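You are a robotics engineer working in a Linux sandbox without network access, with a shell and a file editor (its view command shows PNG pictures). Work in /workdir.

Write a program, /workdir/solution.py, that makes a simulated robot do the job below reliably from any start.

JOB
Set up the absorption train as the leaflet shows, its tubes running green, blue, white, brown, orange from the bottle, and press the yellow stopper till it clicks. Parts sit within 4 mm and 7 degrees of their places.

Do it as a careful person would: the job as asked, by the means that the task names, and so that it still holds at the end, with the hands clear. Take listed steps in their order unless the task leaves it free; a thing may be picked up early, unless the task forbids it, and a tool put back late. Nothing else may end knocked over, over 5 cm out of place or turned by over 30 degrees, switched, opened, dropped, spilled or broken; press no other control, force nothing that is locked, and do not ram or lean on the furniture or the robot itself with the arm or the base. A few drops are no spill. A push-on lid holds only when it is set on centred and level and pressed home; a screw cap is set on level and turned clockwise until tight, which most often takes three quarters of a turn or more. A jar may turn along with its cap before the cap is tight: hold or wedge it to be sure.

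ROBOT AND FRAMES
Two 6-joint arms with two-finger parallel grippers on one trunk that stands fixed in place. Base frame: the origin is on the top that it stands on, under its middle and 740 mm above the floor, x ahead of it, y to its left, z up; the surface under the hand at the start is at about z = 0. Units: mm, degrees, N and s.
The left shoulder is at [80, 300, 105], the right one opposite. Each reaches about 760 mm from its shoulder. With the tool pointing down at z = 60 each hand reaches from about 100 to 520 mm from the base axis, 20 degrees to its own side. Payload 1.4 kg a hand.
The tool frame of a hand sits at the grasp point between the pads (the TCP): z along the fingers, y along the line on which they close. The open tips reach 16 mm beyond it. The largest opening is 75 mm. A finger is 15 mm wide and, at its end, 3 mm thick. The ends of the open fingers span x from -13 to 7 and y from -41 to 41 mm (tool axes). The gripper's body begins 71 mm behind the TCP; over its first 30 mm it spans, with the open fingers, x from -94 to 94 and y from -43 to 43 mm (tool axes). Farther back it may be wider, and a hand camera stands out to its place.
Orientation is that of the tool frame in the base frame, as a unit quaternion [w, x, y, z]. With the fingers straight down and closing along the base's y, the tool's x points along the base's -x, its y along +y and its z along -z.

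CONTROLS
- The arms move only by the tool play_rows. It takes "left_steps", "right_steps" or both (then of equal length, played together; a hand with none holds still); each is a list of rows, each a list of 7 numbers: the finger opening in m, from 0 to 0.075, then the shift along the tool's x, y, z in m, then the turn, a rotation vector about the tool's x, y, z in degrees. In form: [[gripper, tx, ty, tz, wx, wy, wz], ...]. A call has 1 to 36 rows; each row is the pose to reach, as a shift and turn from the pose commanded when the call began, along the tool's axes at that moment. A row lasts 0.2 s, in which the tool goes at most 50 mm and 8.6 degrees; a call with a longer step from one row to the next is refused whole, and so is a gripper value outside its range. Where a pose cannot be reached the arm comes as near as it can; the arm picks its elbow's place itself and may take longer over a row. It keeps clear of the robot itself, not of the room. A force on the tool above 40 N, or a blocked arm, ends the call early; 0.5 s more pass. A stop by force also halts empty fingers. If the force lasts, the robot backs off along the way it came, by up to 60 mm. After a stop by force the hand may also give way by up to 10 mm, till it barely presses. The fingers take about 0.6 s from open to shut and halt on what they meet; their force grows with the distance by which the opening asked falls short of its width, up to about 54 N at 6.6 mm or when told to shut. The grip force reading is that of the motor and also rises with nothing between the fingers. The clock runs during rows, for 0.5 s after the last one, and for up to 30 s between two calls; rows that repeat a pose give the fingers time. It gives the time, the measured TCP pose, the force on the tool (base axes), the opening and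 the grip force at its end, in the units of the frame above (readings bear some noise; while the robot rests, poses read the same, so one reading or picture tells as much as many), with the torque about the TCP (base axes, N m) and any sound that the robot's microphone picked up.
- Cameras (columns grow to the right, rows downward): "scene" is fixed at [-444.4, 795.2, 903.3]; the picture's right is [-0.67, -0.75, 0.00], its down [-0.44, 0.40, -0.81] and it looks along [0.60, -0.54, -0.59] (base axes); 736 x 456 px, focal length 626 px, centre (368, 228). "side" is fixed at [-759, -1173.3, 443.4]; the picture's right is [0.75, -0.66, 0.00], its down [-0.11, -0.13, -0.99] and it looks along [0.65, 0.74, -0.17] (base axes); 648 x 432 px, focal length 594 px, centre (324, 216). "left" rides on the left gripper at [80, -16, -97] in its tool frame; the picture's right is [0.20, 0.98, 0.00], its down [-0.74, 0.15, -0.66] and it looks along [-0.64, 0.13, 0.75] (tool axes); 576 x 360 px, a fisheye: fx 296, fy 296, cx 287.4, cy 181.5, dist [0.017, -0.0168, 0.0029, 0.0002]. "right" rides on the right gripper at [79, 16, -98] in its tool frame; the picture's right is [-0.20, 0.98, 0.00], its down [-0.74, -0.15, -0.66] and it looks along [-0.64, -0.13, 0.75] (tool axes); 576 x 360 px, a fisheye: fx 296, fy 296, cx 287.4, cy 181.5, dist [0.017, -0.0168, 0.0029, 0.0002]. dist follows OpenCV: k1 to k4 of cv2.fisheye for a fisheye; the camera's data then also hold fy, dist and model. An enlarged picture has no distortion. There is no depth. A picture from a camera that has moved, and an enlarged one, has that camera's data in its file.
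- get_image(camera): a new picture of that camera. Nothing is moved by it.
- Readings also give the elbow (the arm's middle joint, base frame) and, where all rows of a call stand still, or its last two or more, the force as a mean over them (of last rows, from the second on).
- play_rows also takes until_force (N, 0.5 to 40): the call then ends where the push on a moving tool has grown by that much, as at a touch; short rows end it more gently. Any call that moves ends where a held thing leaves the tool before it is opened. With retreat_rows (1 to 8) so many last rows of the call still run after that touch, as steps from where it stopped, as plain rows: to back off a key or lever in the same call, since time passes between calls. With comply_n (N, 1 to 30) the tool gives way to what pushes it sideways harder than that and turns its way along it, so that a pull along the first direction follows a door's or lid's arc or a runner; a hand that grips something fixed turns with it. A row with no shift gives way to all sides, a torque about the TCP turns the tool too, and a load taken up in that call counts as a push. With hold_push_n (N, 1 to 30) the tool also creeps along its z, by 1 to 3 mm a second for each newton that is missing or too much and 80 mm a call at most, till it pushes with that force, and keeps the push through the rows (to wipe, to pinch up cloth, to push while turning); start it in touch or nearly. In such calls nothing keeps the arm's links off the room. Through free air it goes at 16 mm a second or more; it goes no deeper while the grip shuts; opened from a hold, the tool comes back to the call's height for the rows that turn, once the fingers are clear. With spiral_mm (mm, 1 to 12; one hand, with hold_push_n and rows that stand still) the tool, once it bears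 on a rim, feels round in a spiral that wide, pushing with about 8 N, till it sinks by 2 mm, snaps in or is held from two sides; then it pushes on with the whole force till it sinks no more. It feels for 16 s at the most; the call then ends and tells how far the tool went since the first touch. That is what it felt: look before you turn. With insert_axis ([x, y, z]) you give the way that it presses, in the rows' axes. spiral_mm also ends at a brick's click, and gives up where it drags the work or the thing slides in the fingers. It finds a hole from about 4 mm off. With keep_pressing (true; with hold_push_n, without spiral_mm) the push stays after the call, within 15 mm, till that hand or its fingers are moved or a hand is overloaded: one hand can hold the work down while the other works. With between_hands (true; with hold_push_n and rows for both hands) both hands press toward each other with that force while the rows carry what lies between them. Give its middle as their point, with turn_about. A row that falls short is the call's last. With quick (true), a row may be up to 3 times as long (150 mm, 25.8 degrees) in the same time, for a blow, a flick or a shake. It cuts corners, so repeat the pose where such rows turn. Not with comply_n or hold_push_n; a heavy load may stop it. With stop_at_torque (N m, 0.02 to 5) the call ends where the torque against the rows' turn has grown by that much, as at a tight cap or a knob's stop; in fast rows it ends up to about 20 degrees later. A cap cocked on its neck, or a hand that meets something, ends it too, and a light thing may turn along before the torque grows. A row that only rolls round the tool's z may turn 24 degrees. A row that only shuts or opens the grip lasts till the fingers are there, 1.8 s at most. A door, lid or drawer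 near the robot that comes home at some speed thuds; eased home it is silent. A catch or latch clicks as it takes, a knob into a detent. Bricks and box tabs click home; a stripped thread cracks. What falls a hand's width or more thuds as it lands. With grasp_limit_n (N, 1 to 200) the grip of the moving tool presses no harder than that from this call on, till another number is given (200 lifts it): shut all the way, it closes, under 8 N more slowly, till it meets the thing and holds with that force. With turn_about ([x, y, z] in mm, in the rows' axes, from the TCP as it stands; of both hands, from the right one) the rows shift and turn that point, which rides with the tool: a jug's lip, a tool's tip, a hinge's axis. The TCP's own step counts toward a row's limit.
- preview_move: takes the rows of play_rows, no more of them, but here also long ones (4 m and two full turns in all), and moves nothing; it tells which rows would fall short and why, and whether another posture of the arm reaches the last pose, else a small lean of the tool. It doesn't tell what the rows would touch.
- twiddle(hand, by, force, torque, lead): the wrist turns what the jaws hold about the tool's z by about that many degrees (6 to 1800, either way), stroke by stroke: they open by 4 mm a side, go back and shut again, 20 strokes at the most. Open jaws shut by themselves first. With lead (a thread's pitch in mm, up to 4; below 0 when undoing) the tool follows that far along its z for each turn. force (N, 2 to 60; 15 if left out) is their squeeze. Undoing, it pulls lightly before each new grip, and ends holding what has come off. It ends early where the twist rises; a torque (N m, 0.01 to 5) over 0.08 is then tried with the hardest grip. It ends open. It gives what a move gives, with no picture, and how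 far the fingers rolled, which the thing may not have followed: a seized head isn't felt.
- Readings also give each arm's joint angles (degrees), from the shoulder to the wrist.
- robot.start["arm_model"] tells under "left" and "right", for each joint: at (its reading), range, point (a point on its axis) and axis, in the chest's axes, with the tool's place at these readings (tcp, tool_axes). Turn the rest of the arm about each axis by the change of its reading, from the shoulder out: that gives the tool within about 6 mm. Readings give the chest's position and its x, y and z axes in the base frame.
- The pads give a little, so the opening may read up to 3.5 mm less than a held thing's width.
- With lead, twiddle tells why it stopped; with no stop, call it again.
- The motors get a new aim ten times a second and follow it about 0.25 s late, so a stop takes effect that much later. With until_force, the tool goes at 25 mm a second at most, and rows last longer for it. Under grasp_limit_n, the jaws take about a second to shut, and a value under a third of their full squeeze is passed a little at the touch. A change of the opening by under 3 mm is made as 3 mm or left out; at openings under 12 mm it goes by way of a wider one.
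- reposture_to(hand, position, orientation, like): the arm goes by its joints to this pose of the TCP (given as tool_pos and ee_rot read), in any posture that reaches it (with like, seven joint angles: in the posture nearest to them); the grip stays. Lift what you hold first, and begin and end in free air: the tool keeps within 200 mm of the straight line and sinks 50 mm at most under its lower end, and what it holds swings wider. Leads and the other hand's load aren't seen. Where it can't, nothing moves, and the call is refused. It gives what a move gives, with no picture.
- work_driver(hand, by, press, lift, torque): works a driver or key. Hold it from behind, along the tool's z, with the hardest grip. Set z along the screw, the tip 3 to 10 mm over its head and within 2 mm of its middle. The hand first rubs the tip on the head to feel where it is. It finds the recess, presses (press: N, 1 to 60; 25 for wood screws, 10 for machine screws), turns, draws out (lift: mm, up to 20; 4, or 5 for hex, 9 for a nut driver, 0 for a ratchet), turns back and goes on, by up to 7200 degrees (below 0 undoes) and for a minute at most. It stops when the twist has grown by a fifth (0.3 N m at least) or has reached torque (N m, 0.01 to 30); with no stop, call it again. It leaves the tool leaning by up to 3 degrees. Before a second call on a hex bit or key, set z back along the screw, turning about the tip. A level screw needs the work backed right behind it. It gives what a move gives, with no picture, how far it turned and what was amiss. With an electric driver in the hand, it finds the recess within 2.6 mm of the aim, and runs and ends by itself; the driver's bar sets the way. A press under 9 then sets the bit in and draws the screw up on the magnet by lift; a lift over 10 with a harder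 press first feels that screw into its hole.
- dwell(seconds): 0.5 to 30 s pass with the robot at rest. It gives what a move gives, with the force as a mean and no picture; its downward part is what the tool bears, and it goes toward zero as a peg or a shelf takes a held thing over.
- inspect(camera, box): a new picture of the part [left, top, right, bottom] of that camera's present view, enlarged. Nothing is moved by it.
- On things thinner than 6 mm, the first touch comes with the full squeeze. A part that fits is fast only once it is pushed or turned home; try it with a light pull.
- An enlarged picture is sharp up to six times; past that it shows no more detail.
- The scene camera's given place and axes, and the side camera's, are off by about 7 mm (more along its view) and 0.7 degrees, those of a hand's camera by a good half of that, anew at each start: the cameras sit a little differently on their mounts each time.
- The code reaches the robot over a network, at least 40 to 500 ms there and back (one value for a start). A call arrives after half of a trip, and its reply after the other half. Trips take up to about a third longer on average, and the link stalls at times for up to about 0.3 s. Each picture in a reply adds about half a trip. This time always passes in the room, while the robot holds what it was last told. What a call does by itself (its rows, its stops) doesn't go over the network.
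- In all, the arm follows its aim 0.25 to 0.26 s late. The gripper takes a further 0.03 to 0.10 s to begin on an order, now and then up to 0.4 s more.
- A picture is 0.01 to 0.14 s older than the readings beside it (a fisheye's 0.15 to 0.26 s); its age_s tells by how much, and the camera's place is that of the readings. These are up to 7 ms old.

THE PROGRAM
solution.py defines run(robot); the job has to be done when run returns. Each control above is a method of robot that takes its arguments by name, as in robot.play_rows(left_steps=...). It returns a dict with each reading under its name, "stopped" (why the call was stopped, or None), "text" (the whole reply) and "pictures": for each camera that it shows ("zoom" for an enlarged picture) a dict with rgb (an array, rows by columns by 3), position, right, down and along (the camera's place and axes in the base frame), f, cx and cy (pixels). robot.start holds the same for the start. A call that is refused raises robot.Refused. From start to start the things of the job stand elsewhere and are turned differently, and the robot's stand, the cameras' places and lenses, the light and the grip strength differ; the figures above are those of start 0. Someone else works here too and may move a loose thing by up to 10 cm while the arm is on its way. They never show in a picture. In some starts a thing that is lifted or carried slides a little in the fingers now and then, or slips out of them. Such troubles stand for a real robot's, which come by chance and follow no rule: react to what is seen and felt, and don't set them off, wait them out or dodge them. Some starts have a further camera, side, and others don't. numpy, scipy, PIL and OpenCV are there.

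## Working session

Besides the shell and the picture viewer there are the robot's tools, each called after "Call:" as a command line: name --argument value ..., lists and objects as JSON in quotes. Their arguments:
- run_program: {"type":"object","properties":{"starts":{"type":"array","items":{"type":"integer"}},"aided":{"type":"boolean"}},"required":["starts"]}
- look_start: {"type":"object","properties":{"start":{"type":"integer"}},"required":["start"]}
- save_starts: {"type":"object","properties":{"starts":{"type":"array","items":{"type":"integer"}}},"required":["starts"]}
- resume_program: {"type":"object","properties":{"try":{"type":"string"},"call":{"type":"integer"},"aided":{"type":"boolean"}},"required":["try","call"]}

Start 0 reads:
time: 0.0
left_tool_pos: [395.2, 296.0, 145.1]
left_ee_rot: [-0.014, 0.0, 1.0, -0.003]
left_ft_force: [0.2, 0.1, 0.2]
left_torque: [-0.01, -0.01, -0.02]
left_width: 74.9
left_gripper_force: 0.0
left_joint angles: [0.4, 26.4, 0.0, 67.6, 87.6, 89.6, 0.4]
left_elbow: [197.1, 299.0, 342.0]
right_tool_pos: [398.8, -295.9, 118.0]
right_ee_rot: [-0.015, -0.001, 1.0, 0.003]
right_ft_force: [-0.5, -0.1, -0.7]
right_torque: [0.0, 0.0, -0.02]
right_width: 74.9
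right_gripper_force: 0.1
right_joint angles: [0.4, 26.6, 0.0, 73.6, 81.5, 89.6, 0.3]
right_elbow: [198.2, -298.9, 340.9]
chest position: [0.2, -0.0, 105.1]
chest axes: [[1.0, 0.0, 0.0], [0.0, 1.0, 0.0], [0.0, 0.0, 1.0]]
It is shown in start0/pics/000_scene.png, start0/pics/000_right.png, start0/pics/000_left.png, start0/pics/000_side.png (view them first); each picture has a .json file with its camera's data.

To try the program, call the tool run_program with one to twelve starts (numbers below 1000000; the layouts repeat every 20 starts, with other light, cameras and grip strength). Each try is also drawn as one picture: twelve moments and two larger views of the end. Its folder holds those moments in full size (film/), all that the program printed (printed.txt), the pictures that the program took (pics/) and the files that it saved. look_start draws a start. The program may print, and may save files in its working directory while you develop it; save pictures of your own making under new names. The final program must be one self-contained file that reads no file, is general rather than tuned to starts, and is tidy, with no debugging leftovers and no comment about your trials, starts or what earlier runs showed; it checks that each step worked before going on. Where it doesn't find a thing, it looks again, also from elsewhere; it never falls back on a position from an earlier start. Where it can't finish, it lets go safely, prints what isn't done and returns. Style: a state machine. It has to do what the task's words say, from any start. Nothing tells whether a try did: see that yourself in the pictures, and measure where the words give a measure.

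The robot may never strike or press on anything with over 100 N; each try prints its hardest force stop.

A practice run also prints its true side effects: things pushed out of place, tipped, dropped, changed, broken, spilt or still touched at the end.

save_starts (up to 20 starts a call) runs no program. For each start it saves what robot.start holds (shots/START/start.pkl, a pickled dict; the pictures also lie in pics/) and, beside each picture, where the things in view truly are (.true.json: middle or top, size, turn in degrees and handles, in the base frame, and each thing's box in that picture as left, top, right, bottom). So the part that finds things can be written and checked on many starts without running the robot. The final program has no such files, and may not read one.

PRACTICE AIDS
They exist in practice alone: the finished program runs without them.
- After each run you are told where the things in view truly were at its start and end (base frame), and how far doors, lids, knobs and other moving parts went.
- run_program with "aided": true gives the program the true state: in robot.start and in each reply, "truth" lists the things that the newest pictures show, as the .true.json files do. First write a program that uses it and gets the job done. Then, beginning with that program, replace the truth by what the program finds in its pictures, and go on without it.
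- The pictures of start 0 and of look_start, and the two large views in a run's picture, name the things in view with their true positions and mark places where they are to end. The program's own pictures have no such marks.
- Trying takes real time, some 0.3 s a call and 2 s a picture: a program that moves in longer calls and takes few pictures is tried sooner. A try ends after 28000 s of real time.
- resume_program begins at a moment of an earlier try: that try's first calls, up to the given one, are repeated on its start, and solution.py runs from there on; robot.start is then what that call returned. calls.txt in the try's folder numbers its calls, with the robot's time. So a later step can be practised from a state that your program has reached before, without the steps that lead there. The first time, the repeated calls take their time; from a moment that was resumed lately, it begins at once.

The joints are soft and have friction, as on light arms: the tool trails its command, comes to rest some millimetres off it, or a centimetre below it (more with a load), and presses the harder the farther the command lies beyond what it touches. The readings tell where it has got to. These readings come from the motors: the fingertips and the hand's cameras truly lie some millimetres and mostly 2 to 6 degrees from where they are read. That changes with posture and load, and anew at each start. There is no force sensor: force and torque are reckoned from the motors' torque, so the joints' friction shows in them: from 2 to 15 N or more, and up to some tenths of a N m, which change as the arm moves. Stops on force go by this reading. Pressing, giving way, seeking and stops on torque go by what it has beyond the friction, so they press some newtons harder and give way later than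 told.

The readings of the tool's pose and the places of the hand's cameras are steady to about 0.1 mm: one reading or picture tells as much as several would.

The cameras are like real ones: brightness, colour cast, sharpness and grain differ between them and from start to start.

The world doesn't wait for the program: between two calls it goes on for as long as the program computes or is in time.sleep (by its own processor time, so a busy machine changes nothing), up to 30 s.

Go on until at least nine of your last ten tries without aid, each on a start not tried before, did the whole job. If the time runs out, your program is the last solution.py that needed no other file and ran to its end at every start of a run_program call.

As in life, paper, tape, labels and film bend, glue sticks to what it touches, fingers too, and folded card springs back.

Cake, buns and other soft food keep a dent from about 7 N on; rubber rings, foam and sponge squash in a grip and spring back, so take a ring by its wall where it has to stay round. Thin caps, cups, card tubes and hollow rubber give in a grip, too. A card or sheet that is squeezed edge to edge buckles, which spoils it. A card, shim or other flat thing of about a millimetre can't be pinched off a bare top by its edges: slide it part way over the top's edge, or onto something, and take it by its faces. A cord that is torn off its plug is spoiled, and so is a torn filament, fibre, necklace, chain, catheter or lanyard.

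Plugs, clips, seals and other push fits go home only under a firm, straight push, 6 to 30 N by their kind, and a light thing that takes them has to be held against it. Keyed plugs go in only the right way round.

```bash
cd /workdir; ls -laR . | head -50; nproc; free -g; python3 -c "import numpy, scipy, cv2, PIL; print(numpy.__version__, scipy.__version__, cv2.__version__, PIL.__version__)"; pip list 2>/dev/null
```

```text
.:
total 16
drwxr-xr-x  4 agent agent 4096 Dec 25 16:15 .
drwxr-xr-x 22 root  root  4096 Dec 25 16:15 ..
drwxr-xr-x  2 agent agent 4096 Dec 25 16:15 pics
drwxr-xr-x  3 agent agent 4096 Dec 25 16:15 start0

./pics:
total 8
drwxr-xr-x 2 agent agent 4096 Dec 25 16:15 .
drwxr-xr-x 4 agent agent 4096 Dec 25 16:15 ..

./start0:
total 12
drwxr-xr-x 3 agent agent 4096 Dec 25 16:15 .
drwxr-xr-x 4 agent agent 4096 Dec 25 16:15 ..
drwxr-xr-x 2 agent agent 4096 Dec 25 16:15 pics

./start0/pics:
total 1492
drwxr-xr-x 2 agent agent   4096 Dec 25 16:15 .
drwxr-xr-x 3 agent agent   4096 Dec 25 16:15 ..
-rw-r--r-- 1 agent agent    269 Jan  1  1970 000_left.json
-rw-r--r-- 1 agent agent 334214 Jan  1  1970 000_left.png
-rw-r--r-- 1 agent agent    271 Jan  1  1970 000_right.json
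-rw-r--r-- 1 agent agent 286513 Jan  1  1970 000_right.png
-rw-r--r-- 1 agent agent    196 Jan  1  1970 000_scene.json
-rw-r--r-- 1 agent agent 450958 Jan  1  1970 000_scene.png
-rw-r--r-- 1 agent agent    197 Jan  1  1970 000_side.json
-rw-r--r-- 1 agent agent 423536 Jan  1  1970 000_side.png
2
               total        used        free      shared  buff/cache   available
Mem:               3           0           3           0           0           3
Swap:              0           0           0
2.3.5 1.16.1 4.12.0 12.3.0
```

View /workdir/start0/pics/000_scene.png

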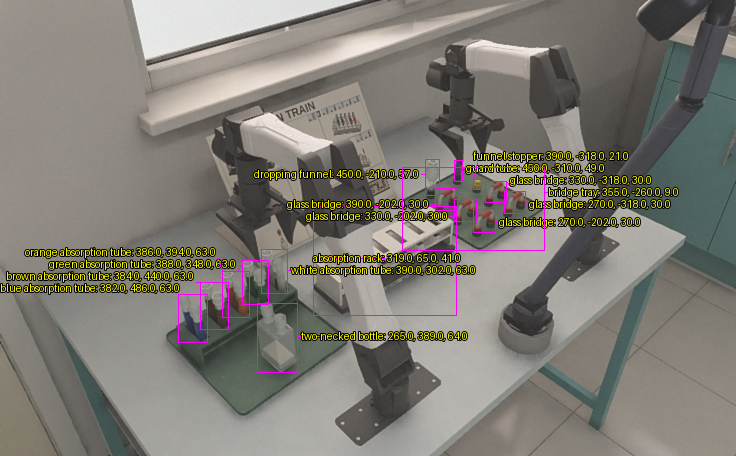

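View /workdir/start0/pics/000_right.png

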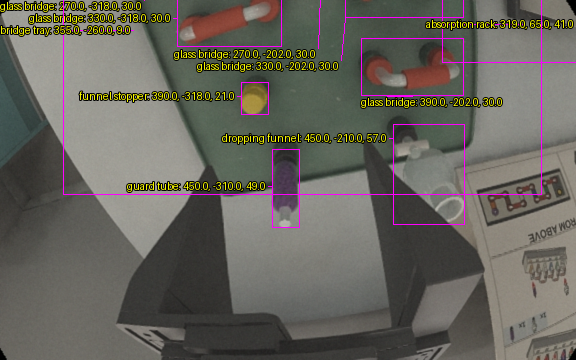

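View /workdir/start0/pics/000_left.png

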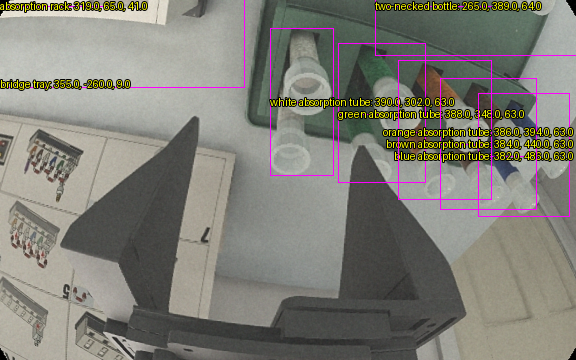

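View /workdir/start0/pics/000_side.png

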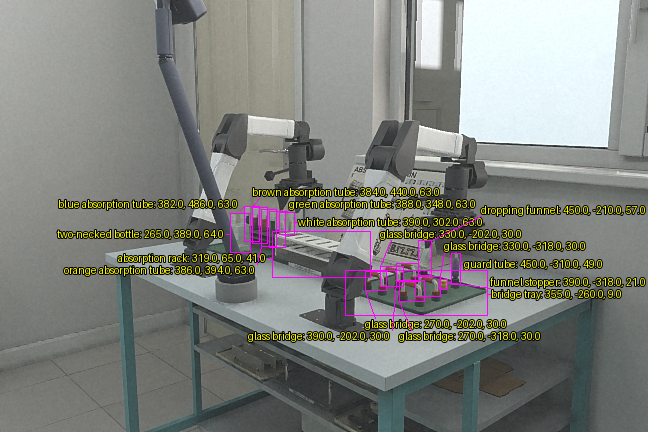

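Call:
save_starts --starts '[0,1,2,3,4,5,6,7,8,9,10,11,12,13,14,15,16,17,18,19]'

```text
shots/0: start.pkl, pics/000_scene.true.json, pics/000_right.true.json, pics/000_left.true.json, pics/000_side.true.json
shots/1: start.pkl, pics/000_scene.true.json, pics/000_right.true.json, pics/000_left.true.json, pics/000_side.true.json
shots/2: start.pkl, pics/000_scene.true.json, pics/000_right.true.json, pics/000_left.true.json, pics/000_side.true.json
shots/3: start.pkl, pics/000_scene.true.json, pics/000_right.true.json, pics/000_left.true.json, pics/000_side.true.json
shots/4: start.pkl, pics/000_scene.true.json, pics/000_right.true.json, pics/000_left.true.json, pics/000_side.true.json
shots/5: start.pkl, pics/000_scene.true.json, pics/000_right.true.json, pics/000_left.true.json, pics/000_side.true.json
shots/6: start.pkl, pics/000_scene.true.json, pics/000_right.true.json, pics/000_left.true.json, pics/000_side.true.json
shots/7: start.pkl, pics/000_scene.true.json, pics/000_right.true.json, pics/000_left.true.json, pics/000_side.true.json
shots/8: start.pkl, pics/000_scene.true.json, pics/000_right.true.json, pics/000_left.true.json, pics/000_side.true.json
shots/9: start.pkl, pics/000_scene.true.json, pics/000_right.true.json, pics/000_left.true.json, pics/000_side.true.json
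shots/10: start.pkl, pics/000_scene.true.json, pics/000_right.true.json, pics/000_left.true.json, pics/000_side.true.json
shots/11: start.pkl, pics/000_scene.true.json, pics/000_right.true.json, pics/000_left.true.json, pics/000_side.true.json
shots/12: start.pkl, pics/000_scene.true.json, pics/000_right.true.json, pics/000_left.true.json, pics/000_side.true.json
shots/13: start.pkl, pics/000_scene.true.json, pics/000_right.true.json, pics/000_left.true.json, pics/000_side.true.json
shots/14: start.pkl, pics/000_scene.true.json, pics/000_right.true.json, pics/000_left.true.json, pics/000_side.true.json
shots/15: start.pkl, pics/000_scene.true.json, pics/000_right.true.json, pics/000_left.true.json, pics/000_side.true.json
shots/16: start.pkl, pics/000_scene.true.json, pics/000_right.true.json, pics/000_left.true.json, pics/000_side.true.json
shots/17: start.pkl, pics/000_scene.true.json, pics/000_right.true.json, pics/000_left.true.json, pics/000_side.true.json
shots/18: start.pkl, pics/000_scene.true.json, pics/000_right.true.json, pics/000_left.true.json, pics/000_side.true.json
shots/19: start.pkl, pics/000_scene.true.json, pics/000_right.true.json, pics/000_left.true.json, pics/000_side.true.json
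```

```bash
cd /workdir; cat start0/pics/*.json; ls -R shots | head -40
```

```text
{"position": [318.3, 280.6, 245.4], "right": [-0.203, 0.9792, -0.001], "down": [0.7574, 0.1577, 0.6335], "along": [0.6206, 0.1278, -0.7737], "f": 296.0, "cx": 287.4, "cy": 181.5, "fy": 296.0, "dist": [0.017, -0.0168, 0.0029, 0.0002], "model": "fisheye", "age_s": 0.223}{"position": [323.7, -280.3, 216.9], "right": [0.2014, 0.9795, 0.0015], "down": [0.7582, -0.1568, 0.6328], "along": [0.6201, -0.1263, -0.7742], "f": 296.0, "cx": 287.4, "cy": 181.5, "fy": 296.0, "dist": [0.017, -0.0168, 0.0029, 0.0002], "model": "fisheye", "age_s": 0.23}{"position": [-444.4, 795.2, 903.3], "right": [-0.6665, -0.7455, 0.0], "down": [-0.4423, 0.3955, -0.805], "along": [0.6001, -0.5365, -0.5933], "f": 626.4, "cx": 368.0, "cy": 228.0, "age_s": 0.022}{"position": [-759.0, -1173.3, 443.4], "right": [0.7497, -0.6618, 0.0], "down": [-0.1127, -0.1276, -0.9854], "along": [0.6521, 0.7388, -0.1703], "f": 593.5, "cx": 324.0, "cy": 216.0, "age_s": 0.05}shots:
0
1
10
11
12
13
14
15
16
17
18
19
2
3
4
5
6
7
8
9

shots/0:
pics
start.pkl

shots/0/pics:
000_left.json
000_left.png
000_left.true.json
000_right.json
000_right.png
000_right.true.json
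000_scene.json
000_scene.png
000_scene.true.json
000_side.json
000_side.png
000_side.true.json
```

```bash
cd /workdir; cat shots/0/pics/000_scene.true.json; echo; python3 -c "
import pickle
d=pickle.load(open('shots/0/start.pkl','rb'))
for k,v in d.items():
    if k=='pictures':
        for c,p in v.items(): print(c,{a:(b if a!='rgb' else b.shape) for a,b in p.items()})
    else: print(k,repr(v))
"
```

```text
{"time_s": 0.0, "things": [{"name": "absorption rack", "centre": [319.0, 65.0, 41.0], "size": [324.0, 100.0, 81.0], "yaw": -92.0, "tilt": 0, "foot_top_z": [0.0, 81.0], "box": [313, 206, 456, 315]}, {"name": "two-necked bottle", "centre": [265.0, 389.0, 64.0], "size": [40.0, 62.0, 120.0], "yaw": -88.0, "tilt": 0, "foot_top_z": [4.0, 124.0], "box": [257, 303, 297, 372]}, {"name": "green absorption tube", "centre": [388.0, 348.0, 63.0], "size": [21.0, 58.0, 122.0], "yaw": -88.0, "tilt": 1, "foot_top_z": [2.0, 125.0], "box": [242, 260, 268, 304]}, {"name": "blue absorption tube", "centre": [382.0, 486.0, 63.0], "size": [21.0, 58.0, 122.0], "yaw": -88.0, "tilt": 1, "foot_top_z": [2.0, 125.0], "box": [178, 294, 207, 342]}, {"name": "white absorption tube", "centre": [390.0, 302.0, 63.0], "size": [21.0, 58.0, 122.0], "yaw": -88.0, "tilt": 1, "foot_top_z": [2.0, 125.0], "box": [261, 249, 287, 293]}, {"name": "brown absorption tube", "centre": [384.0, 440.0, 63.0], "size": [21.0, 58.0, 122.0], "yaw": -88.0, "tilt": 1, "foot_top_z": [2.0, 125.0], "box": [200, 282, 228, 329]}, {"name": "orange absorption tube", "centre": [386.0, 394.0, 63.0], "size": [21.0, 58.0, 122.0], "yaw": -88.0, "tilt": 1, "foot_top_z": [2.0, 125.0], "box": [222, 271, 249, 317]}, {"name": "glass bridge", "centre": [270.0, -202.0, 30.0], "size": [69.0, 19.0, 50.0], "yaw": -90.0, "tilt": 0, "foot_top_z":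 [5.0, 56.0], "box": [473, 209, 495, 232]}, {"name": "glass bridge", "centre": [270.0, -318.0, 30.0], "size": [69.0, 19.0, 50.0], "yaw": -90.0, "tilt": 0, "foot_top_z": [5.0, 56.0], "box": [504, 191, 525, 213]}, {"name": "glass bridge", "centre": [330.0, -202.0, 30.0], "size": [69.0, 19.0, 50.0], "yaw": -90.0, "tilt": 0, "foot_top_z": [5.0, 56.0], "box": [454, 199, 476, 221]}, {"name": "glass bridge", "centre": [330.0, -318.0, 30.0], "size": [69.0, 19.0, 50.0], "yaw": -90.0, "tilt": 0, "foot_top_z": [5.0, 56.0], "box": [485, 181, 506, 202]}, {"name": "glass bridge", "centre": [390.0, -202.0, 30.0], "size": [69.0, 19.0, 50.0], "yaw": -90.0, "tilt": 0, "foot_top_z": [5.0, 56.0], "box": [435, 188, 457, 210]}, {"name": "guard tube", "centre": [450.0, -310.0, 49.0], "size": [19.0, 19.0, 88.0], "yaw": -90.0, "tilt": 0, "foot_top_z": [5.0, 93.0], "box": [454, 160, 462, 181]}, {"name": "dropping funnel", "centre": [450.0, -210.0, 57.0], "size": [34.0, 34.0, 104.0], "yaw": -90.0, "tilt": 0, "foot_top_z": [5.0, 109.0], "box": [425, 159, 439, 195]}, {"name": "funnel stopper", "centre": [390.0, -318.0, 21.0], "size": [19.0, 19.0, 31.0], "yaw": 90.0, "tilt": 0, "foot_top_z": [5.0, 36.0], "box": [473, 179, 481, 189]}, {"name": "bridge tray", "centre": [355.0, -260.0, 9.0], "size": [250.0, 260.0, 17.0], "yaw": -90.0, "tilt": 0, "foot_top_z": [0.0, 17.0], "box": [402, 167, 544, 250]}]}
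stopped None
text 'time: 0.0\nleft_tool_pos: [395.2, 296.0, 145.1]\nleft_ee_rot: [-0.014, 0.0, 1.0, -0.003]\nleft_ft_force: [0.2, 0.1, 0.2]\nleft_torque: [-0.01, -0.01, -0.02]\nleft_width: 74.9\nleft_gripper_force: 0.0\nleft_joint angles: [0.4, 26.4, 0.0, 67.6, 87.6, 89.6, 0.4]\nleft_elbow: [197.1, 299.0, 342.0]\nright_tool_pos: [398.8, -295.9, 118.0]\nright_ee_rot: [-0.015, -0.001, 1.0, 0.003]\nright_ft_force: [-0.5, -0.1, -0.7]\nright_torque: [0.0, 0.0, -0.02]\nright_width: 74.9\nright_gripper_force: 0.1\nright_joint angles: [0.4, 26.6, 0.0, 73.6, 81.5, 89.6, 0.3]\nright_elbow: [198.2, -298.9, 340.9]\nchest position: [0.2, -0.0, 105.1]\nchest axes: [[1.0, 0.0, 0.0], [0.0, 1.0, 0.0], [0.0, 0.0, 1.0]]'
time 0.0
left_tool_pos [395.2, 296.0, 145.1]
left_ee_rot [-0.014, 0.0, 1.0, -0.003]
left_ft_force [0.2, 0.1, 0.2]
left_torque [-0.01, -0.01, -0.02]
left_width 74.9
left_gripper_force 0.0
left_joint angles [0.4, 26.4, 0.0, 67.6, 87.6, 89.6, 0.4]
left_elbow [197.1, 299.0, 342.0]
right_tool_pos [398.8, -295.9, 118.0]
right_ee_rot [-0.015, -0.001, 1.0, 0.003]
right_ft_force [-0.5, -0.1, -0.7]
right_torque [0.0, 0.0, -0.02]
right_width 74.9
right_gripper_force 0.1
right_joint angles [0.4, 26.6, 0.0, 73.6, 81.5, 89.6, 0.3]
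right_elbow [198.2, -298.9, 340.9]
chest position [0.2, -0.0, 105.1]
chest axes [[1.0, 0.0, 0.0], [0.0, 1.0, 0.0], [0.0, 0.0, 1.0]]
scene {'position': array([-444.4,  795.2,  903.3]), 'right': array([-0.6665, -0.7455,  0.    ]), 'down': array([-0.4423,  0.3955, -0.805 ]), 'along': array([ 0.6001, -0.5365, -0.5933]), 'f': 626.4, 'cx': 368.0, 'cy': 228.0, 'age_s': 0.022, 'rgb': (456, 736, 3)}
right {'position': array([ 323.7, -280.3,  216.9]), 'right': array([0.2014, 0.9795, 0.0015]), 'down': array([ 0.7582, -0.1568,  0.6328]), 'along': array([ 0.6201, -0.1263, -0.7742]), 'f': 296.0, 'cx': 287.4, 'cy': 181.5, 'fy': 296.0, 'dist': array([ 0.017 , -0.0168,  0.0029,  0.0002]), 'model': 'fisheye', 'age_s': 0.23, 'rgb': (360, 576, 3)}
left {'position': array([318.3, 280.6, 245.4]), 'right': array([-0.203 ,  0.9792, -0.001 ]), 'down': array([0.7574, 0.1577, 0.6335]), 'along': array([ 0.6206,  0.1278, -0.7737]), 'f': 296.0, 'cx': 287.4, 'cy': 181.5, 'fy': 296.0, 'dist': array([ 0.017 , -0.0168,  0.0029,  0.0002]), 'model': 'fisheye', 'age_s': 0.223, 'rgb': (360, 576, 3)}
side {'position': array([ -759. , -1173.3,   443.4]), 'right': array([ 0.7497, -0.6618,  0.    ]), 'down': array([-0.1127, -0.1276, -0.9854]), 'along': array([ 0.6521,  0.7388, -0.1703]), 'f': 593.5, 'cx': 324.0, 'cy': 216.0, 'age_s': 0.05, 'rgb': (432, 648, 3)}
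arm_model {'left': {'at': [0.42, 26.39, 0.0, 67.65, 87.57, 89.59, 0.39], 'range': [[-148.0, 173.0], [-88.0, 118.0], [0.0, 0.0], [2.0, 175.0], [-88.0, 88.0], [2.0, 178.0], [-118.0, 118.0]], 'point': [[60.0, 300.0, -40.9], [80.0, 299.8, 0.0], [80.0, 299.8, 0.0], [197.4, 299.0, 236.5], [446.0, 297.1, 279.1], [483.4, 296.9, 204.0], [442.9, 296.9, 169.8]], 'axis': [[0.0, 0.0, -1.0], [0.0073, 1.0, 0.0], [0.0, 0.0, 0.0], [0.0073, 1.0, 0.0], [0.0073, 1.0, 0.0], [0.9996, -0.0073, -0.0282], [0.0282, 0.007, 0.9996]], 'slides': [False, False, False, False, False, False, False], 'tcp': [395.2, 296.0, 40.1], 'tool_axes': [[-0.9996, 0.0005, 0.0282], [0.0003, 1.0, -0.007], [-0.0282, -0.007, -0.9996]]}, 'right': {'at': [0.41, 26.59, 0.0, 73.57, 81.5, 89.55, 0.32], 'range': [[-148.0, 173.0], [-88.0, 118.0], [0.0, 0.0], [2.0, 175.0], [-88.0, 88.0], [2.0, 178.0], [-118.0, 118.0]], 'point': [[60.0, -300.0, -40.9], [80.0, -299.8, 0.0], [80.0, -299.8, 0.0], [198.2, -299.0, 236.1], [449.9, -297.2, 251.9], [487.2, -297.0, 176.8], [446.7, -297.0, 142.7]], 'axis': [[0.0, 0.0, 1.0], [-0.0071, 1.0, 0.0], [0.0, 0.0, 0.0], [-0.0071, 1.0, 0.0], [-0.0071, 1.0, 0.0], [-0.9996, -0.0071, 0.0291], [-0.0291, 0.0076, -0.9995]], 'slides': [False, False, False, False, False, False, False], 'tcp': [398.9, -296.0, 13.0], 'tool_axes': [[-0.9996, -0.0016, 0.0291], [-0.0014, 1.0, 0.0077], [-0.0291, 0.0076, -0.9995]]}}
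```

```bash
cd /workdir; mkdir -p dev tmp; python3 -c "
from PIL import Image
ims=[Image.open(f'shots/{i}/pics/000_scene.png') for i in range(20)]
print([im.size for im in ims])
for b in range(2):
  W=Image.new('RGB',(736*2,456*3))
  for i in range(6):
    W.paste(ims[b*6+i],((i%2)*736,(i//2)*456))
  W.save(f'tmp/scenes{b}.png')
"
```

```text
[(736, 456), (736, 456), (736, 456), (736, 456), (736, 456), (736, 456), (736, 456), (736, 456), (736, 456), (736, 456), (736, 456), (736, 456), (736, 456), (736, 456), (736, 456), (736, 456), (736, 456), (736, 456), (736, 456), (736, 456)]
```

View /workdir/tmp/scenes0.png

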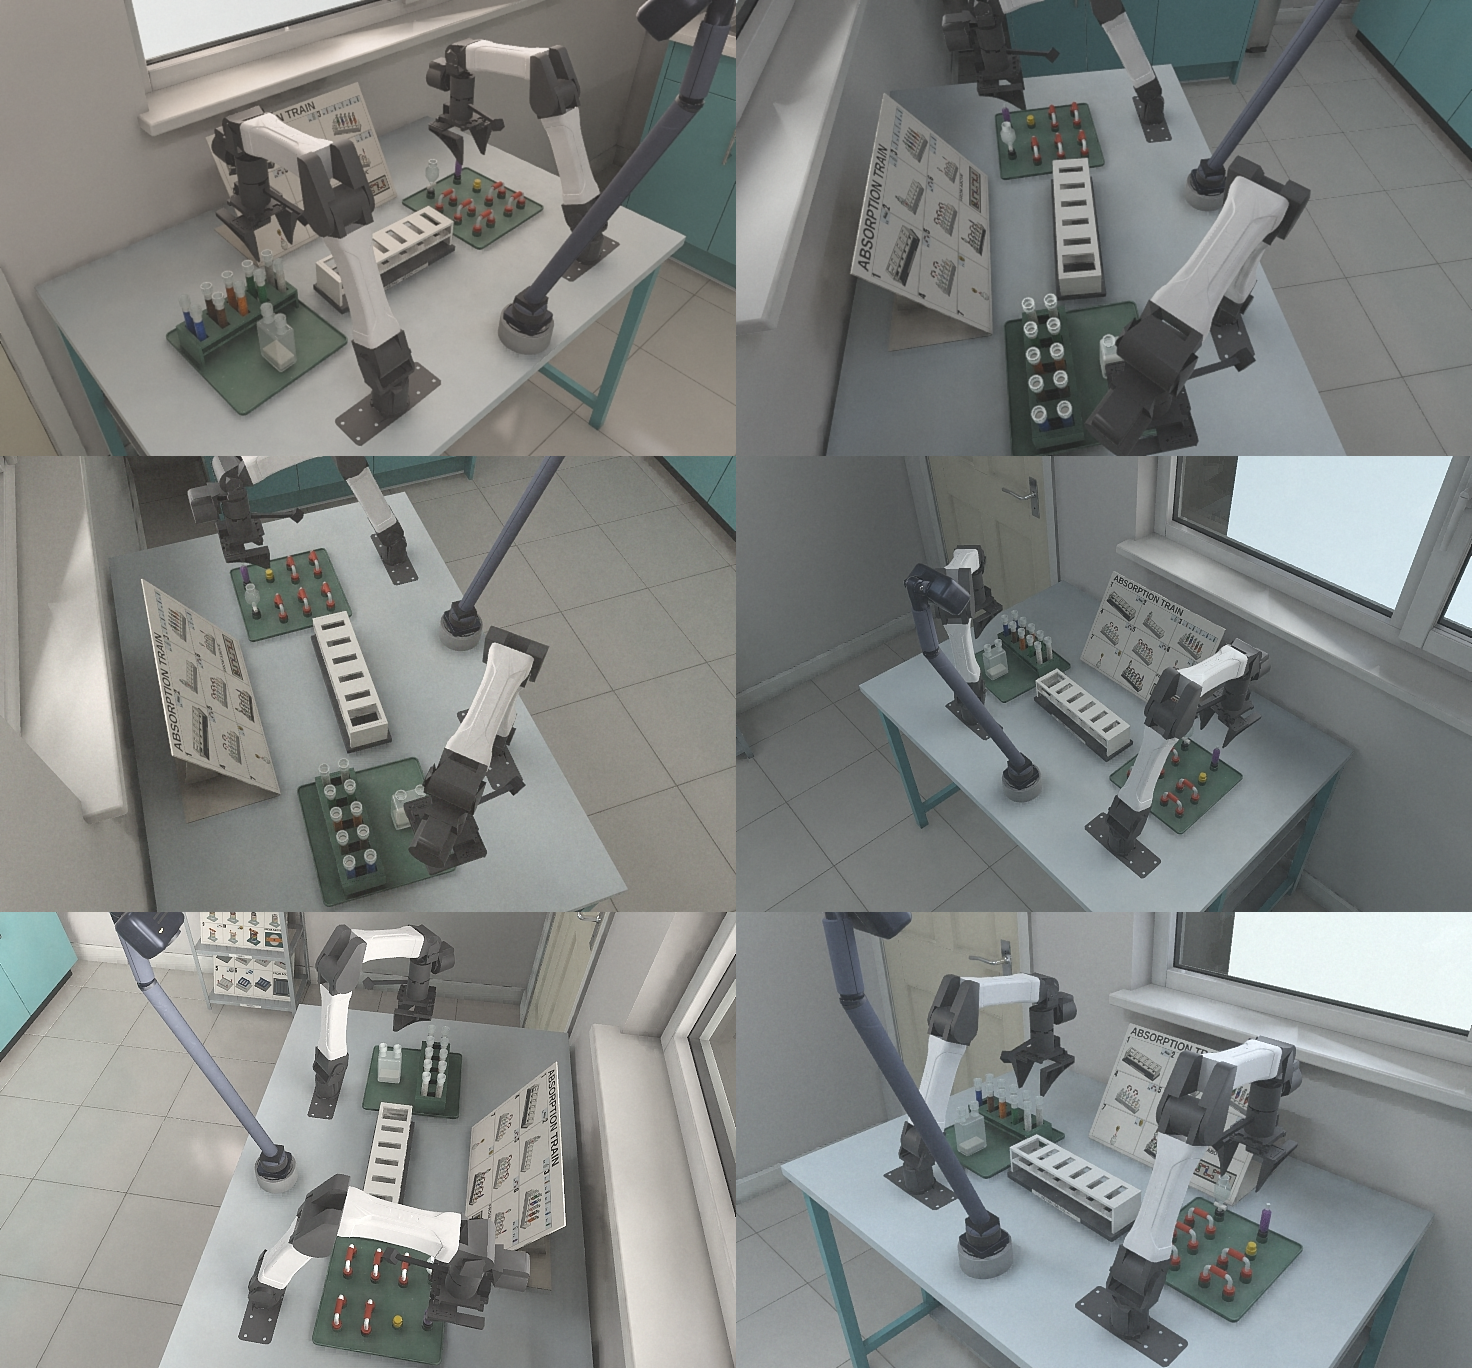

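```bash
cd /workdir; python3 -c "
import json
for i in range(20):
    d=json.load(open(f'shots/{i}/pics/000_scene.true.json'))
    s=''
    nb=0
    for t in d['things']:
        n=t['name']
        if n=='glass bridge':
            nb+=1; continue
        short={'absorption rack':'rack','two-necked bottle':'bot','guard tube':'gd','dropping funnel':'fun','funnel stopper':'st','bridge tray':'tray'}.get(n,n[:2])
        s+=f' {short}({t[\"centre\"][0]:.0f},{t[\"centre\"][1]:.0f}'+(f';{t[\"yaw\"]:.0f})' if short in ('rack','bot','tray','gr') else ')')
    c=json.load(open(f'shots/{i}/pics/000_scene.json'))
    print(i,nb,s,c['position'],c['f'])
"
```

```text
0 5  rack(319,65;-92) bot(265,389;-88) gr(388,348;-88) bl(382,486) wh(390,302) br(384,440) or(386,394) gd(450,-310) fun(450,-210) st(390,-318) tray(355,-260;-90) [-444.4, 795.2, 903.3] 626.4
1 5  rack(318,67;-94) bot(283,376;-89) gr(404,332;-89) bl(403,470) wh(405,286) br(403,423) or(404,378) gd(447,-302) fun(444,-202) st(388,-312) tray(351,-255;-88) [366.2, 693.1, 841.1] 462.7
2 5  rack(298,64;-92) bot(281,399;-93) gr(400,348;-93) bl(407,485) wh(398,302) br(405,439) or(402,393) gd(450,-310) fun(450,-210) st(390,-318) tray(355,-260;-90) [495.2, 826.9, 1174.0] 626.4
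3 5  rack(269,64;-93) bot(223,401;-94) gr(340,346;-94) bl(350,484) wh(337,302) br(347,437) or(343,392) gd(400,-310) fun(400,-210) st(340,-318) tray(305,-260;-90) [-560.5, -872.4, 1288.0] 626.4
4 5  rack(264,55;-90) bot(222,375;-88) gr(344,333;-88) bl(341,471) wh(345,287) br(342,424) or(343,378) gd(400,-310) fun(400,-210) st(340,-318) tray(305,-260;-90) [347.6, -741.9, 1135.2] 562.9
5 5  rack(252,16;-92) bot(231,332;-90) gr(352,286;-90) bl(353,424) wh(352,240) br(353,377) or(352,332) gd(400,-360) fun(400,-260) st(340,-368) ab(301,332) [-537.6, -746.8, 805.5] 626.4
6 5  rack(263,101;-94) bot(239,433;-88) gr(361,390;-88) bl(357,528) wh(363,344) br(359,482) or(360,436) gd(400,-260) fun(400,-160) st(340,-268) tray(305,-210;-90) [-483.6, -626.8, 895.6] 626.4
7 5  rack(268,158;-96) bot(222,478;-92) gr(342,429;-92) bl(345,566) wh(340,383) br(344,520) or(343,474) gd(400,-210) fun(400,-110) st(340,-218) tray(305,-160;-90) [390.8, 784.3, 899.3] 494.3
8 5  rack(213,-35;-86) bot(186,289;-91) gr(305,240;-89) bl(301,378) wh(307,194) br(303,332) or(302,286) gd(350,-410) fun(350,-310) st(290,-418) ab(253,285) [-272.9, -493.1, 841.5] 540.5
9 5  rack(314,145;-91) bot(261,494;-90) gr(382,448;-90) bl(382,586) wh(381,402) br(382,540) or(382,494) gd(445,-221) fun(449,-121) st(385,-227) tray(352,-167;-92) [381.0, 1044.3, 1129.9] 626.4
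10 5  rack(313,59;-86) bot(284,371;-87) gr(408,331;-87) bl(401,468) wh(410,285) br(403,422) or(406,376) gd(450,-310) fun(450,-210) st(390,-318) tray(355,-260;-90) [-408.3, -975.5, 1263.4] 626.4
11 5  rack(256,162;-86) bot(235,480;-90) gr(356,434;-90) bl(356,572) wh(356,388) br(356,526) or(356,480) gd(400,-210) fun(400,-110) st(340,-218) ab(305,480) [308.2, 713.5, 914.4] 452.1
12 5  rack(306,105;-90) bot(289,435;-89) gr(411,391;-89) bl(409,529) wh(412,345) br(409,483) or(410,437) gd(450,-260) fun(450,-160) st(390,-268) tray(355,-210;-90) [657.2, 715.5, 746.4] 500.7
13 5  rack(316,47;-88) bot(285,380;-90) gr(406,334;-90) bl(406,472) wh(406,288) br(406,426) or(406,380) gd(450,-310) fun(450,-210) st(390,-318) tray(355,-260;-90) [-725.3, -1239.5, 1559.8] 626.4
14 5  rack(315,74;-92) bot(282,384;-87) gr(405,343;-87) bl(399,481) wh(407,297) br(401,435) or(403,389) gd(450,-310) fun(450,-210) st(390,-318) tray(355,-260;-90) [434.1, 684.2, 846.1] 461.4
15 5  rack(312,63;-84) bot(271,372;-88) gr(394,331;-88) bl(389,468) wh(395,285) br(391,422) or(392,376) gd(450,-310) fun(450,-210) st(390,-318) tray(355,-260;-90) [542.0, 793.9, 674.3] 528.5
16 5  rack(301,172;-92) bot(262,483;-91) gr(382,434;-91) bl(385,572) wh(381,388) br(384,526) or(383,480) gd(450,-210) fun(450,-110) st(390,-218) tray(355,-160;-90) [-233.1, -1179.3, 1056.1] 626.4
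17 5  rack(264,3;-86) bot(217,336;-93) gr(336,283;-92) bl(342,422) wh(334,237) br(340,376) or(338,331) gd(400,-360) fun(400,-260) st(340,-368) ab(287,333) [-286.5, -899.2, 1460.5] 626.4
18 5  rack(301,57;-90) bot(285,380;-90) gr(406,334;-90) bl(406,472) wh(406,288) br(406,426) or(406,380) gd(450,-310) fun(450,-210) st(390,-318) tray(355,-260;-90) [458.3, 781.4, 721.7] 489.0
19 5  rack(297,73;-89) bot(270,395;-91) gr(391,348;-91) bl(392,486) wh(390,302) br(392,440) or(391,394) gd(446,-284) fun(445,-184) st(386,-292) tray(350,-235;-89) [433.7, 847.8, 1165.9] 626.4
```

```bash
cd /workdir; cat > solution.py <<'EOF'
import numpy as np
from PIL import Image
def run(robot):
    s=robot.start
    print([m for m in dir(robot) if not m.startswith('_')])
    print(s['text'])
    def z(cam,box,name):
        r=robot.inspect(camera=cam,box=box)
        p=r['pictures']['zoom']
        print(name,{k:(v if k!='rgb' else v.shape) for k,v in p.items()}, r['text'][:400])
        Image.fromarray(p['rgb']).save(name+'.png')
    z('scene',[340,110,500,250],'leaf')
    z('scene',[365,115,425,165],'leafa')
    z('scene',[400,130,460,180],'leafb')
    z('scene',[435,145,495,195],'leafc')
    z('scene',[350,150,410,200],'leafd')
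    z('scene',[385,170,445,220],'leafe')
    z('scene',[290,200,410,310],'rack')
EOF
```

```text
(no output)
```

Call:
run_program --starts '[3]' --aided true

```text
start 3: the program ran to its end; ended at 4 s after 7 calls; force stops 0; side effects: none; picture: runs/002_start3/film.png
truly, at the start (base frame, mm): absorption rack middle [269.0, 64.0, 41.0], turned -93.0 degrees; two-necked bottle middle [223.0, 401.0, 64.0], turned -94.0 degrees; green absorption tube middle [340.0, 346.0, 63.0], turned -94.0 degrees; blue absorption tube middle [350.0, 484.0, 63.0], turned -94.0 degrees; white absorption tube middle [337.0, 302.0, 63.0], turned -94.0 degrees; brown absorption tube middle [347.0, 437.0, 63.0], turned -94.0 degrees; orange absorption tube middle [343.0, 392.0, 63.0], turned -94.0 degrees; glass bridge middle [220.0, -202.0, 30.0], turned -90.0 degrees; glass bridge middle [220.0, -318.0, 30.0], turned -90.0 degrees; glass bridge middle [280.0, -202.0, 30.0], turned -90.0 degrees; glass bridge middle [280.0, -318.0, 30.0], turned -90.0 degrees; glass bridge middle [340.0, -202.0, 30.0], turned -90.0 degrees; guard tube middle [400.0, -310.0, 49.0], turned -90.0 degrees; dropping funnel middle [400.0, -210.0, 57.0], turned -90.0 degrees; funnel stopper middle [340.0, -318.0, 21.0], turned 90.0 degrees; bridge tray middle [305.0, -260.0, 9.0], turned -90.0 degrees
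truly, at the end (base frame, mm): absorption rack middle [269.0, 64.0, 41.0], turned -93.0 degrees; two-necked bottle middle [223.0, 401.0, 64.0], turned -94.0 degrees; green absorption tube middle [340.0, 346.0, 63.0], turned -94.0 degrees; blue absorption tube middle [350.0, 484.0, 63.0], turned -94.0 degrees; white absorption tube middle [337.0, 302.0, 63.0], turned -94.0 degrees; brown absorption tube middle [347.0, 437.0, 63.0], turned -94.0 degrees; orange absorption tube middle [343.0, 392.0, 63.0], turned -94.0 degrees; glass bridge middle [220.0, -202.0, 30.0], turned -90.0 degrees; glass bridge middle [220.0, -318.0, 30.0], turned -90.0 degrees; glass bridge middle [280.0, -202.0, 30.0], turned -90.0 degrees; glass bridge middle [280.0, -318.0, 30.0], turned -90.0 degrees; glass bridge middle [340.0, -202.0, 30.0], turned -90.0 degrees; guard tube middle [400.0, -310.0, 49.0], turned -90.0 degrees; dropping funnel middle [400.0, -210.0, 57.0], turned -90.0 degrees; funnel stopper middle [340.0, -318.0, 21.0], turned 90.0 degrees; bridge tray middle [305.0, -260.0, 9.0], turned -90.0 degrees
_rot: [-0.01, -0.001, 1.0, 0.004]
right_ft_force: [1.1, 0.3, 0.3]
right_torque: [0.0, -0.01, -0.01]
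right_width: 74.9
right_gripper_force: 0.0
right_joint angles: [0.4, 25.9, 0.0, 72.4, 82.7, 89.5, 0.3]
right_elbow: [195.0, -299.0, 342.0]
chest position: [0.0, -0.0, 104.9]
chest axes: [[1.0, 0.0, 0.0], [0.0, 1.0, 0.0], [0.0, 0.0, 1.0]]
leaf {'position': array([-560.5, -872.4, 1288. ]), 'right': array([ 0.7218, -0.6921,  0.    ]), 'down': array([-0.464 , -0.4839, -0.742 ]), 'along': array([ 0.5136,  0.5355, -0.6704]), 'f': 2040.4, 'cx': 198.6, 'cy': 384.3, 'age_s': 0.024, 'rgb': (456, 736, 3)} 3.26 times; it has an f, cx and cy of its own
leafa {'position': array([-560.5, -872.4, 1288. ]), 'right': array([ 0.7218, -0.6921,  0.    ]), 'down': array([-0.464 , -0.4839, -0.742 ]), 'along': array([ 0.5136,  0.5355, -0.6704]), 'f': 5713.0, 'cx': 121.8, 'cy': 1030.6, 'age_s': 0.029, 'rgb': (456, 736, 3)} 9.12 times; it has an f, cx and cy of its own
leafb {'position': array([-560.5, -872.4, 1288. ]), 'right': array([ 0.7218, -0.6921,  0.    ]), 'down': array([-0.464 , -0.4839, -0.742 ]), 'along': array([ 0.5136,  0.5355, -0.6704]), 'f': 5713.0, 'cx': -197.4, 'cy': 893.8, 'age_s': 0.04, 'rgb': (456, 736, 3)} 9.12 times; it has an f, cx and cy of its own
leafc {'position': array([-560.5, -872.4, 1288. ]), 'right': array([ 0.7218, -0.6921,  0.    ]), 'down': array([-0.464 , -0.4839, -0.742 ]), 'along': array([ 0.5136,  0.5355, -0.6704]), 'f': 5713.0, 'cx': -516.6, 'cy': 757.0, 'age_s': 0.038, 'rgb': (456, 736, 3)} 9.12 times; it has an f, cx and cy of its own
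leafd {'position': array([-560.5, -872.4, 1288. ]), 'right': array([ 0.7218, -0.6921,  0.    ]), 'down': array([-0.464 , -0.4839, -0.742 ]), 'along': array([ 0.5136,  0.5355, -0.6704]), 'f': 5713.0, 'cx': 258.6, 'cy': 711.4, 'age_s': 0.047, 'rgb': (456, 736, 3)} 9.12 times; it has an f, cx and cy of its own
leafe {'position': array([-560.5, -872.4, 1288. ]), 'right': array([ 0.7218, -0.6921,  0.    ]), 'down': array([-0.464 , -0.4839, -0.742 ]), 'along': array([ 0.5136,  0.5355, -0.6704]), 'f': 5713.0, 'cx': -60.6, 'cy': 529.0, 'age_s': 0.048, 'rgb': (456, 736, 3)} 9.12 times; it has an f, cx and cy of its own
rack {'position': array([-560.5, -872.4, 1288. ]), 'right': array([ 0.7218, -0.6921,  0.    ]), 'down': array([-0.464 , -0.4839, -0.742 ]), 'along': array([ 0.5136,  0.5355, -0.6704]), 'f': 2596.8, 'cx': 442.6, 'cy': 116.1, 'age_s': 0.04, 'rgb': (456, 736, 3)} 4.15 times; it has an f, cx and cy of its own
```

```bash
cd /workdir; ls -R runs | head -60; cat runs/002_start3/calls.txt; head -5 runs/002_start3/printed.txt
```

```text
runs:
002_start3

runs/002_start3:
calls.txt
film
film.png
leaf.png
leafa.png
leafb.png
leafc.png
leafd.png
leafe.png
pics
printed.txt
rack.png
solution.py

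runs/002_start3/film:
00_0s.png
01_0s.png
02_0s.png
03_0s.png
04_0s.png
05_0s.png
06_4s.png
07_4s.png
08_4s.png
09_4s.png
10_4s.png
11_4s.png

runs/002_start3/pics:
000_left.json
000_left.png
000_right.json
000_right.png
000_scene.json
000_scene.png
000_side.json
000_side.png
001_zoom.json
001_zoom.png
002_zoom.json
002_zoom.png
003_zoom.json
003_zoom.png
004_zoom.json
004_zoom.png
005_zoom.json
005_zoom.png
006_zoom.json
006_zoom.png
007_zoom.json
007_zoom.png
1 0.2 s inspect
2 0.8 s inspect
3 1.4 s inspect
4 2.0 s inspect
5 2.6 s inspect
6 3.2 s inspect
7 3.8 s inspect
['Refused', 'start']
time: 0.0
left_tool_pos: [215.3, 507.5, 126.6]
left_ee_rot: [0.0, 0.002, 1.0, 0.004]
left_ft_force: [0.5, -0.4, 0.1]
```

View /workdir/runs/002_start3/leaf.png

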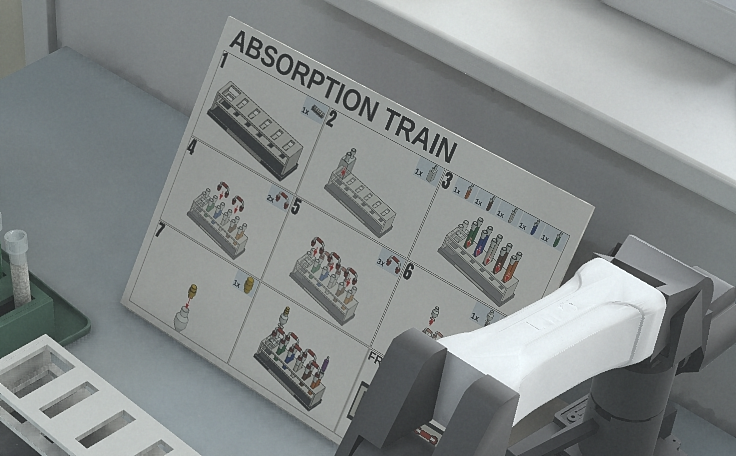

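View /workdir/runs/002_start3/film.png

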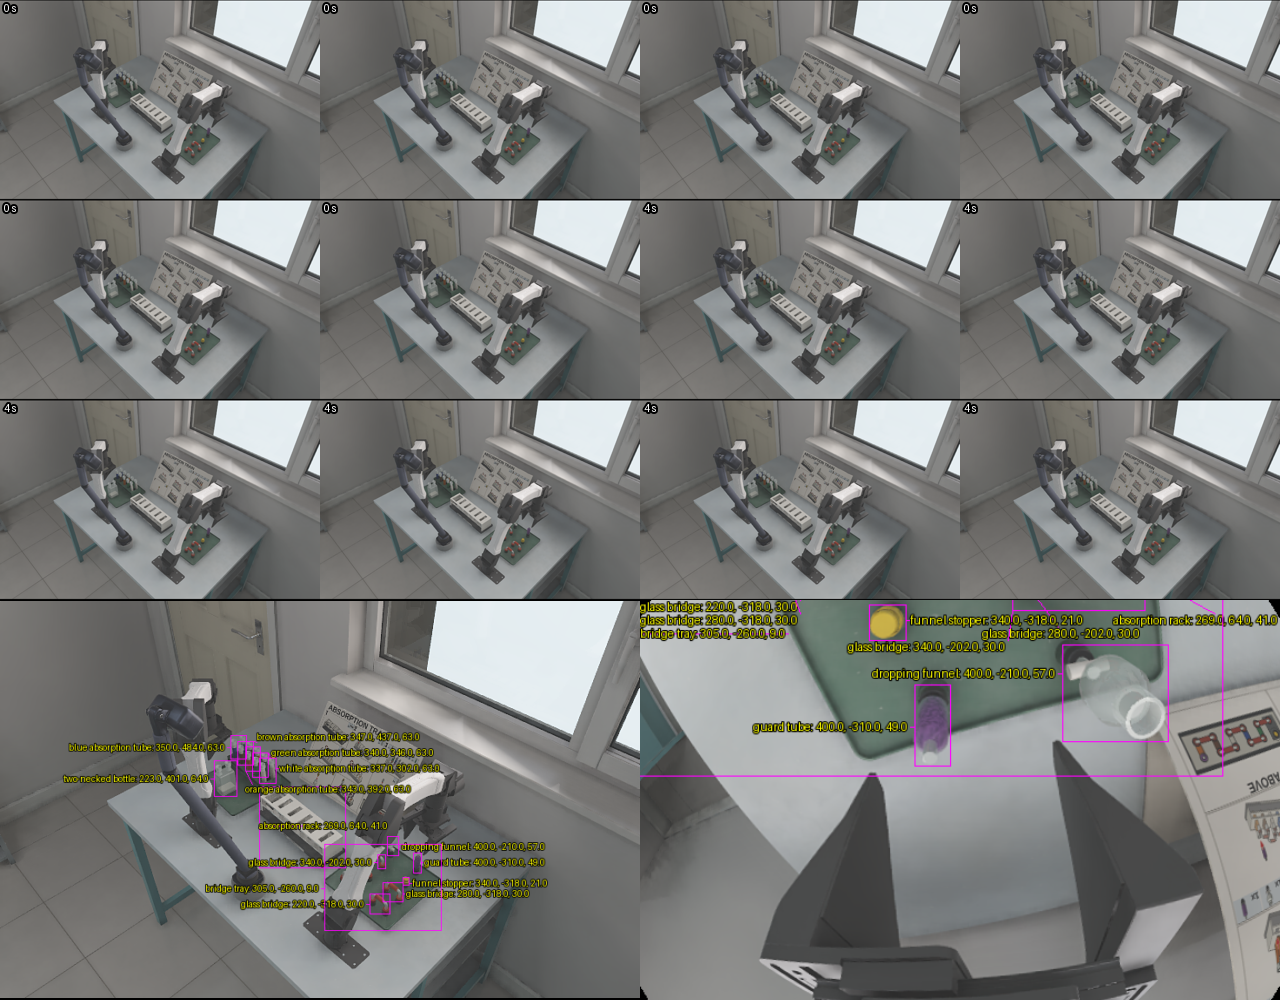

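```bash
cd /workdir; cat > dev/base.py <<'EOF'
import numpy as np, json, pickle
from PIL import Image
from scipy.spatial.transform import Rotation as Rot, Slerp
np.set_printoptions(precision=2,suppress=True,linewidth=200)
def q2R(q): return Rot.from_quat([q[1],q[2],q[3],q[0]]).as_matrix()
DOWN=np.diag([-1.,1,-1])
def Rz(a): return Rot.from_euler('z',a,degrees=True).as_matrix()
def Ry(a): return Rot.from_euler('y',a,degrees=True).as_matrix()
def Rx(a): return Rot.from_euler('x',a,degrees=True).as_matrix()
class Arm:
    def __init__(s,robot,side):
        s.r=robot; s.side=side; s.last=robot.start
        s.p=np.array(robot.start[side+'_tool_pos'],float); s.R=q2R(robot.start[side+'_ee_rot']); s.g=0.075
    def meas(s): return np.array(s.last[s.side+'_tool_pos'],float), q2R(s.last[s.side+'_ee_rot'])
    def go(s,p=None,R=None,g=None,step=35,hold=1,verbose=True,**kw):
        p=s.p if p is None else np.array(p,float); R=s.R if R is None else R
        if g is not None: s.g=g/1000
        d=s.R.T@(p-s.p); w=Rot.from_matrix(s.R.T@R).as_rotvec(degrees=True)
        n=int(max(1,np.ceil(np.linalg.norm(d)/step),np.ceil(np.linalg.norm(w)/7)))
        rows=[[s.g,*(d*(i+1)/n/1000),*(w*(i+1)/n)] for i in range(n)]
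        rows+= [rows[-1]]*hold
        rows=[[float(x) for x in r] for r in rows]
        s.last=s.r.play_rows(**{s.side+'_steps':rows},**kw)
        s.p=p; s.R=R
        mp,mR=s.meas()
        if verbose: print(s.side,'cmd',p,'err',mp-p,'rot',Rot.from_matrix(mR@R.T).as_rotvec(degrees=True),'F',s.last[s.side+'_ft_force'],'w',s.last[s.side+'_width'],'q',s.last[s.side+'_joint angles'],s.last['stopped'],list(s.last['pictures']))
        return s.last
def zoom(robot,cam,box,name):
    r=robot.inspect(camera=cam,box=box)
    p=r['pictures']['zoom']
    Image.fromarray(p['rgb']).save(name+'.png')
    return p
EOF
cat dev/base.py > solution.py; cat >> solution.py <<'EOF'
def run(robot):
    L=Arm(robot,'left'); R=Arm(robot,'right')
    r=L.go(L.p+[0,0,80],DOWN)
    print(r['text']); print(r.keys()); print(r.get('truth'))
    r=R.go(R.p+[0,0,100],DOWN)
    for k,(y,z,t) in enumerate([(150,260,-35),(30,260,-35),(150,200,-25),(30,200,-25)]):
        L.go([400,y,z],Ry(t)@Rz(-7)@DOWN)
        r=robot.get_image(camera='left')
        Image.fromarray(r['pictures']['left']['rgb']).save(f'v{k}.png')
        p=zoom(robot,'left',[140,20,440,200],f'z{k}')
        print({a:b for a,b in p.items() if a!='rgb'})
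    print(r['text']); print(r.keys())
EOF
```

```text
(no output)
```

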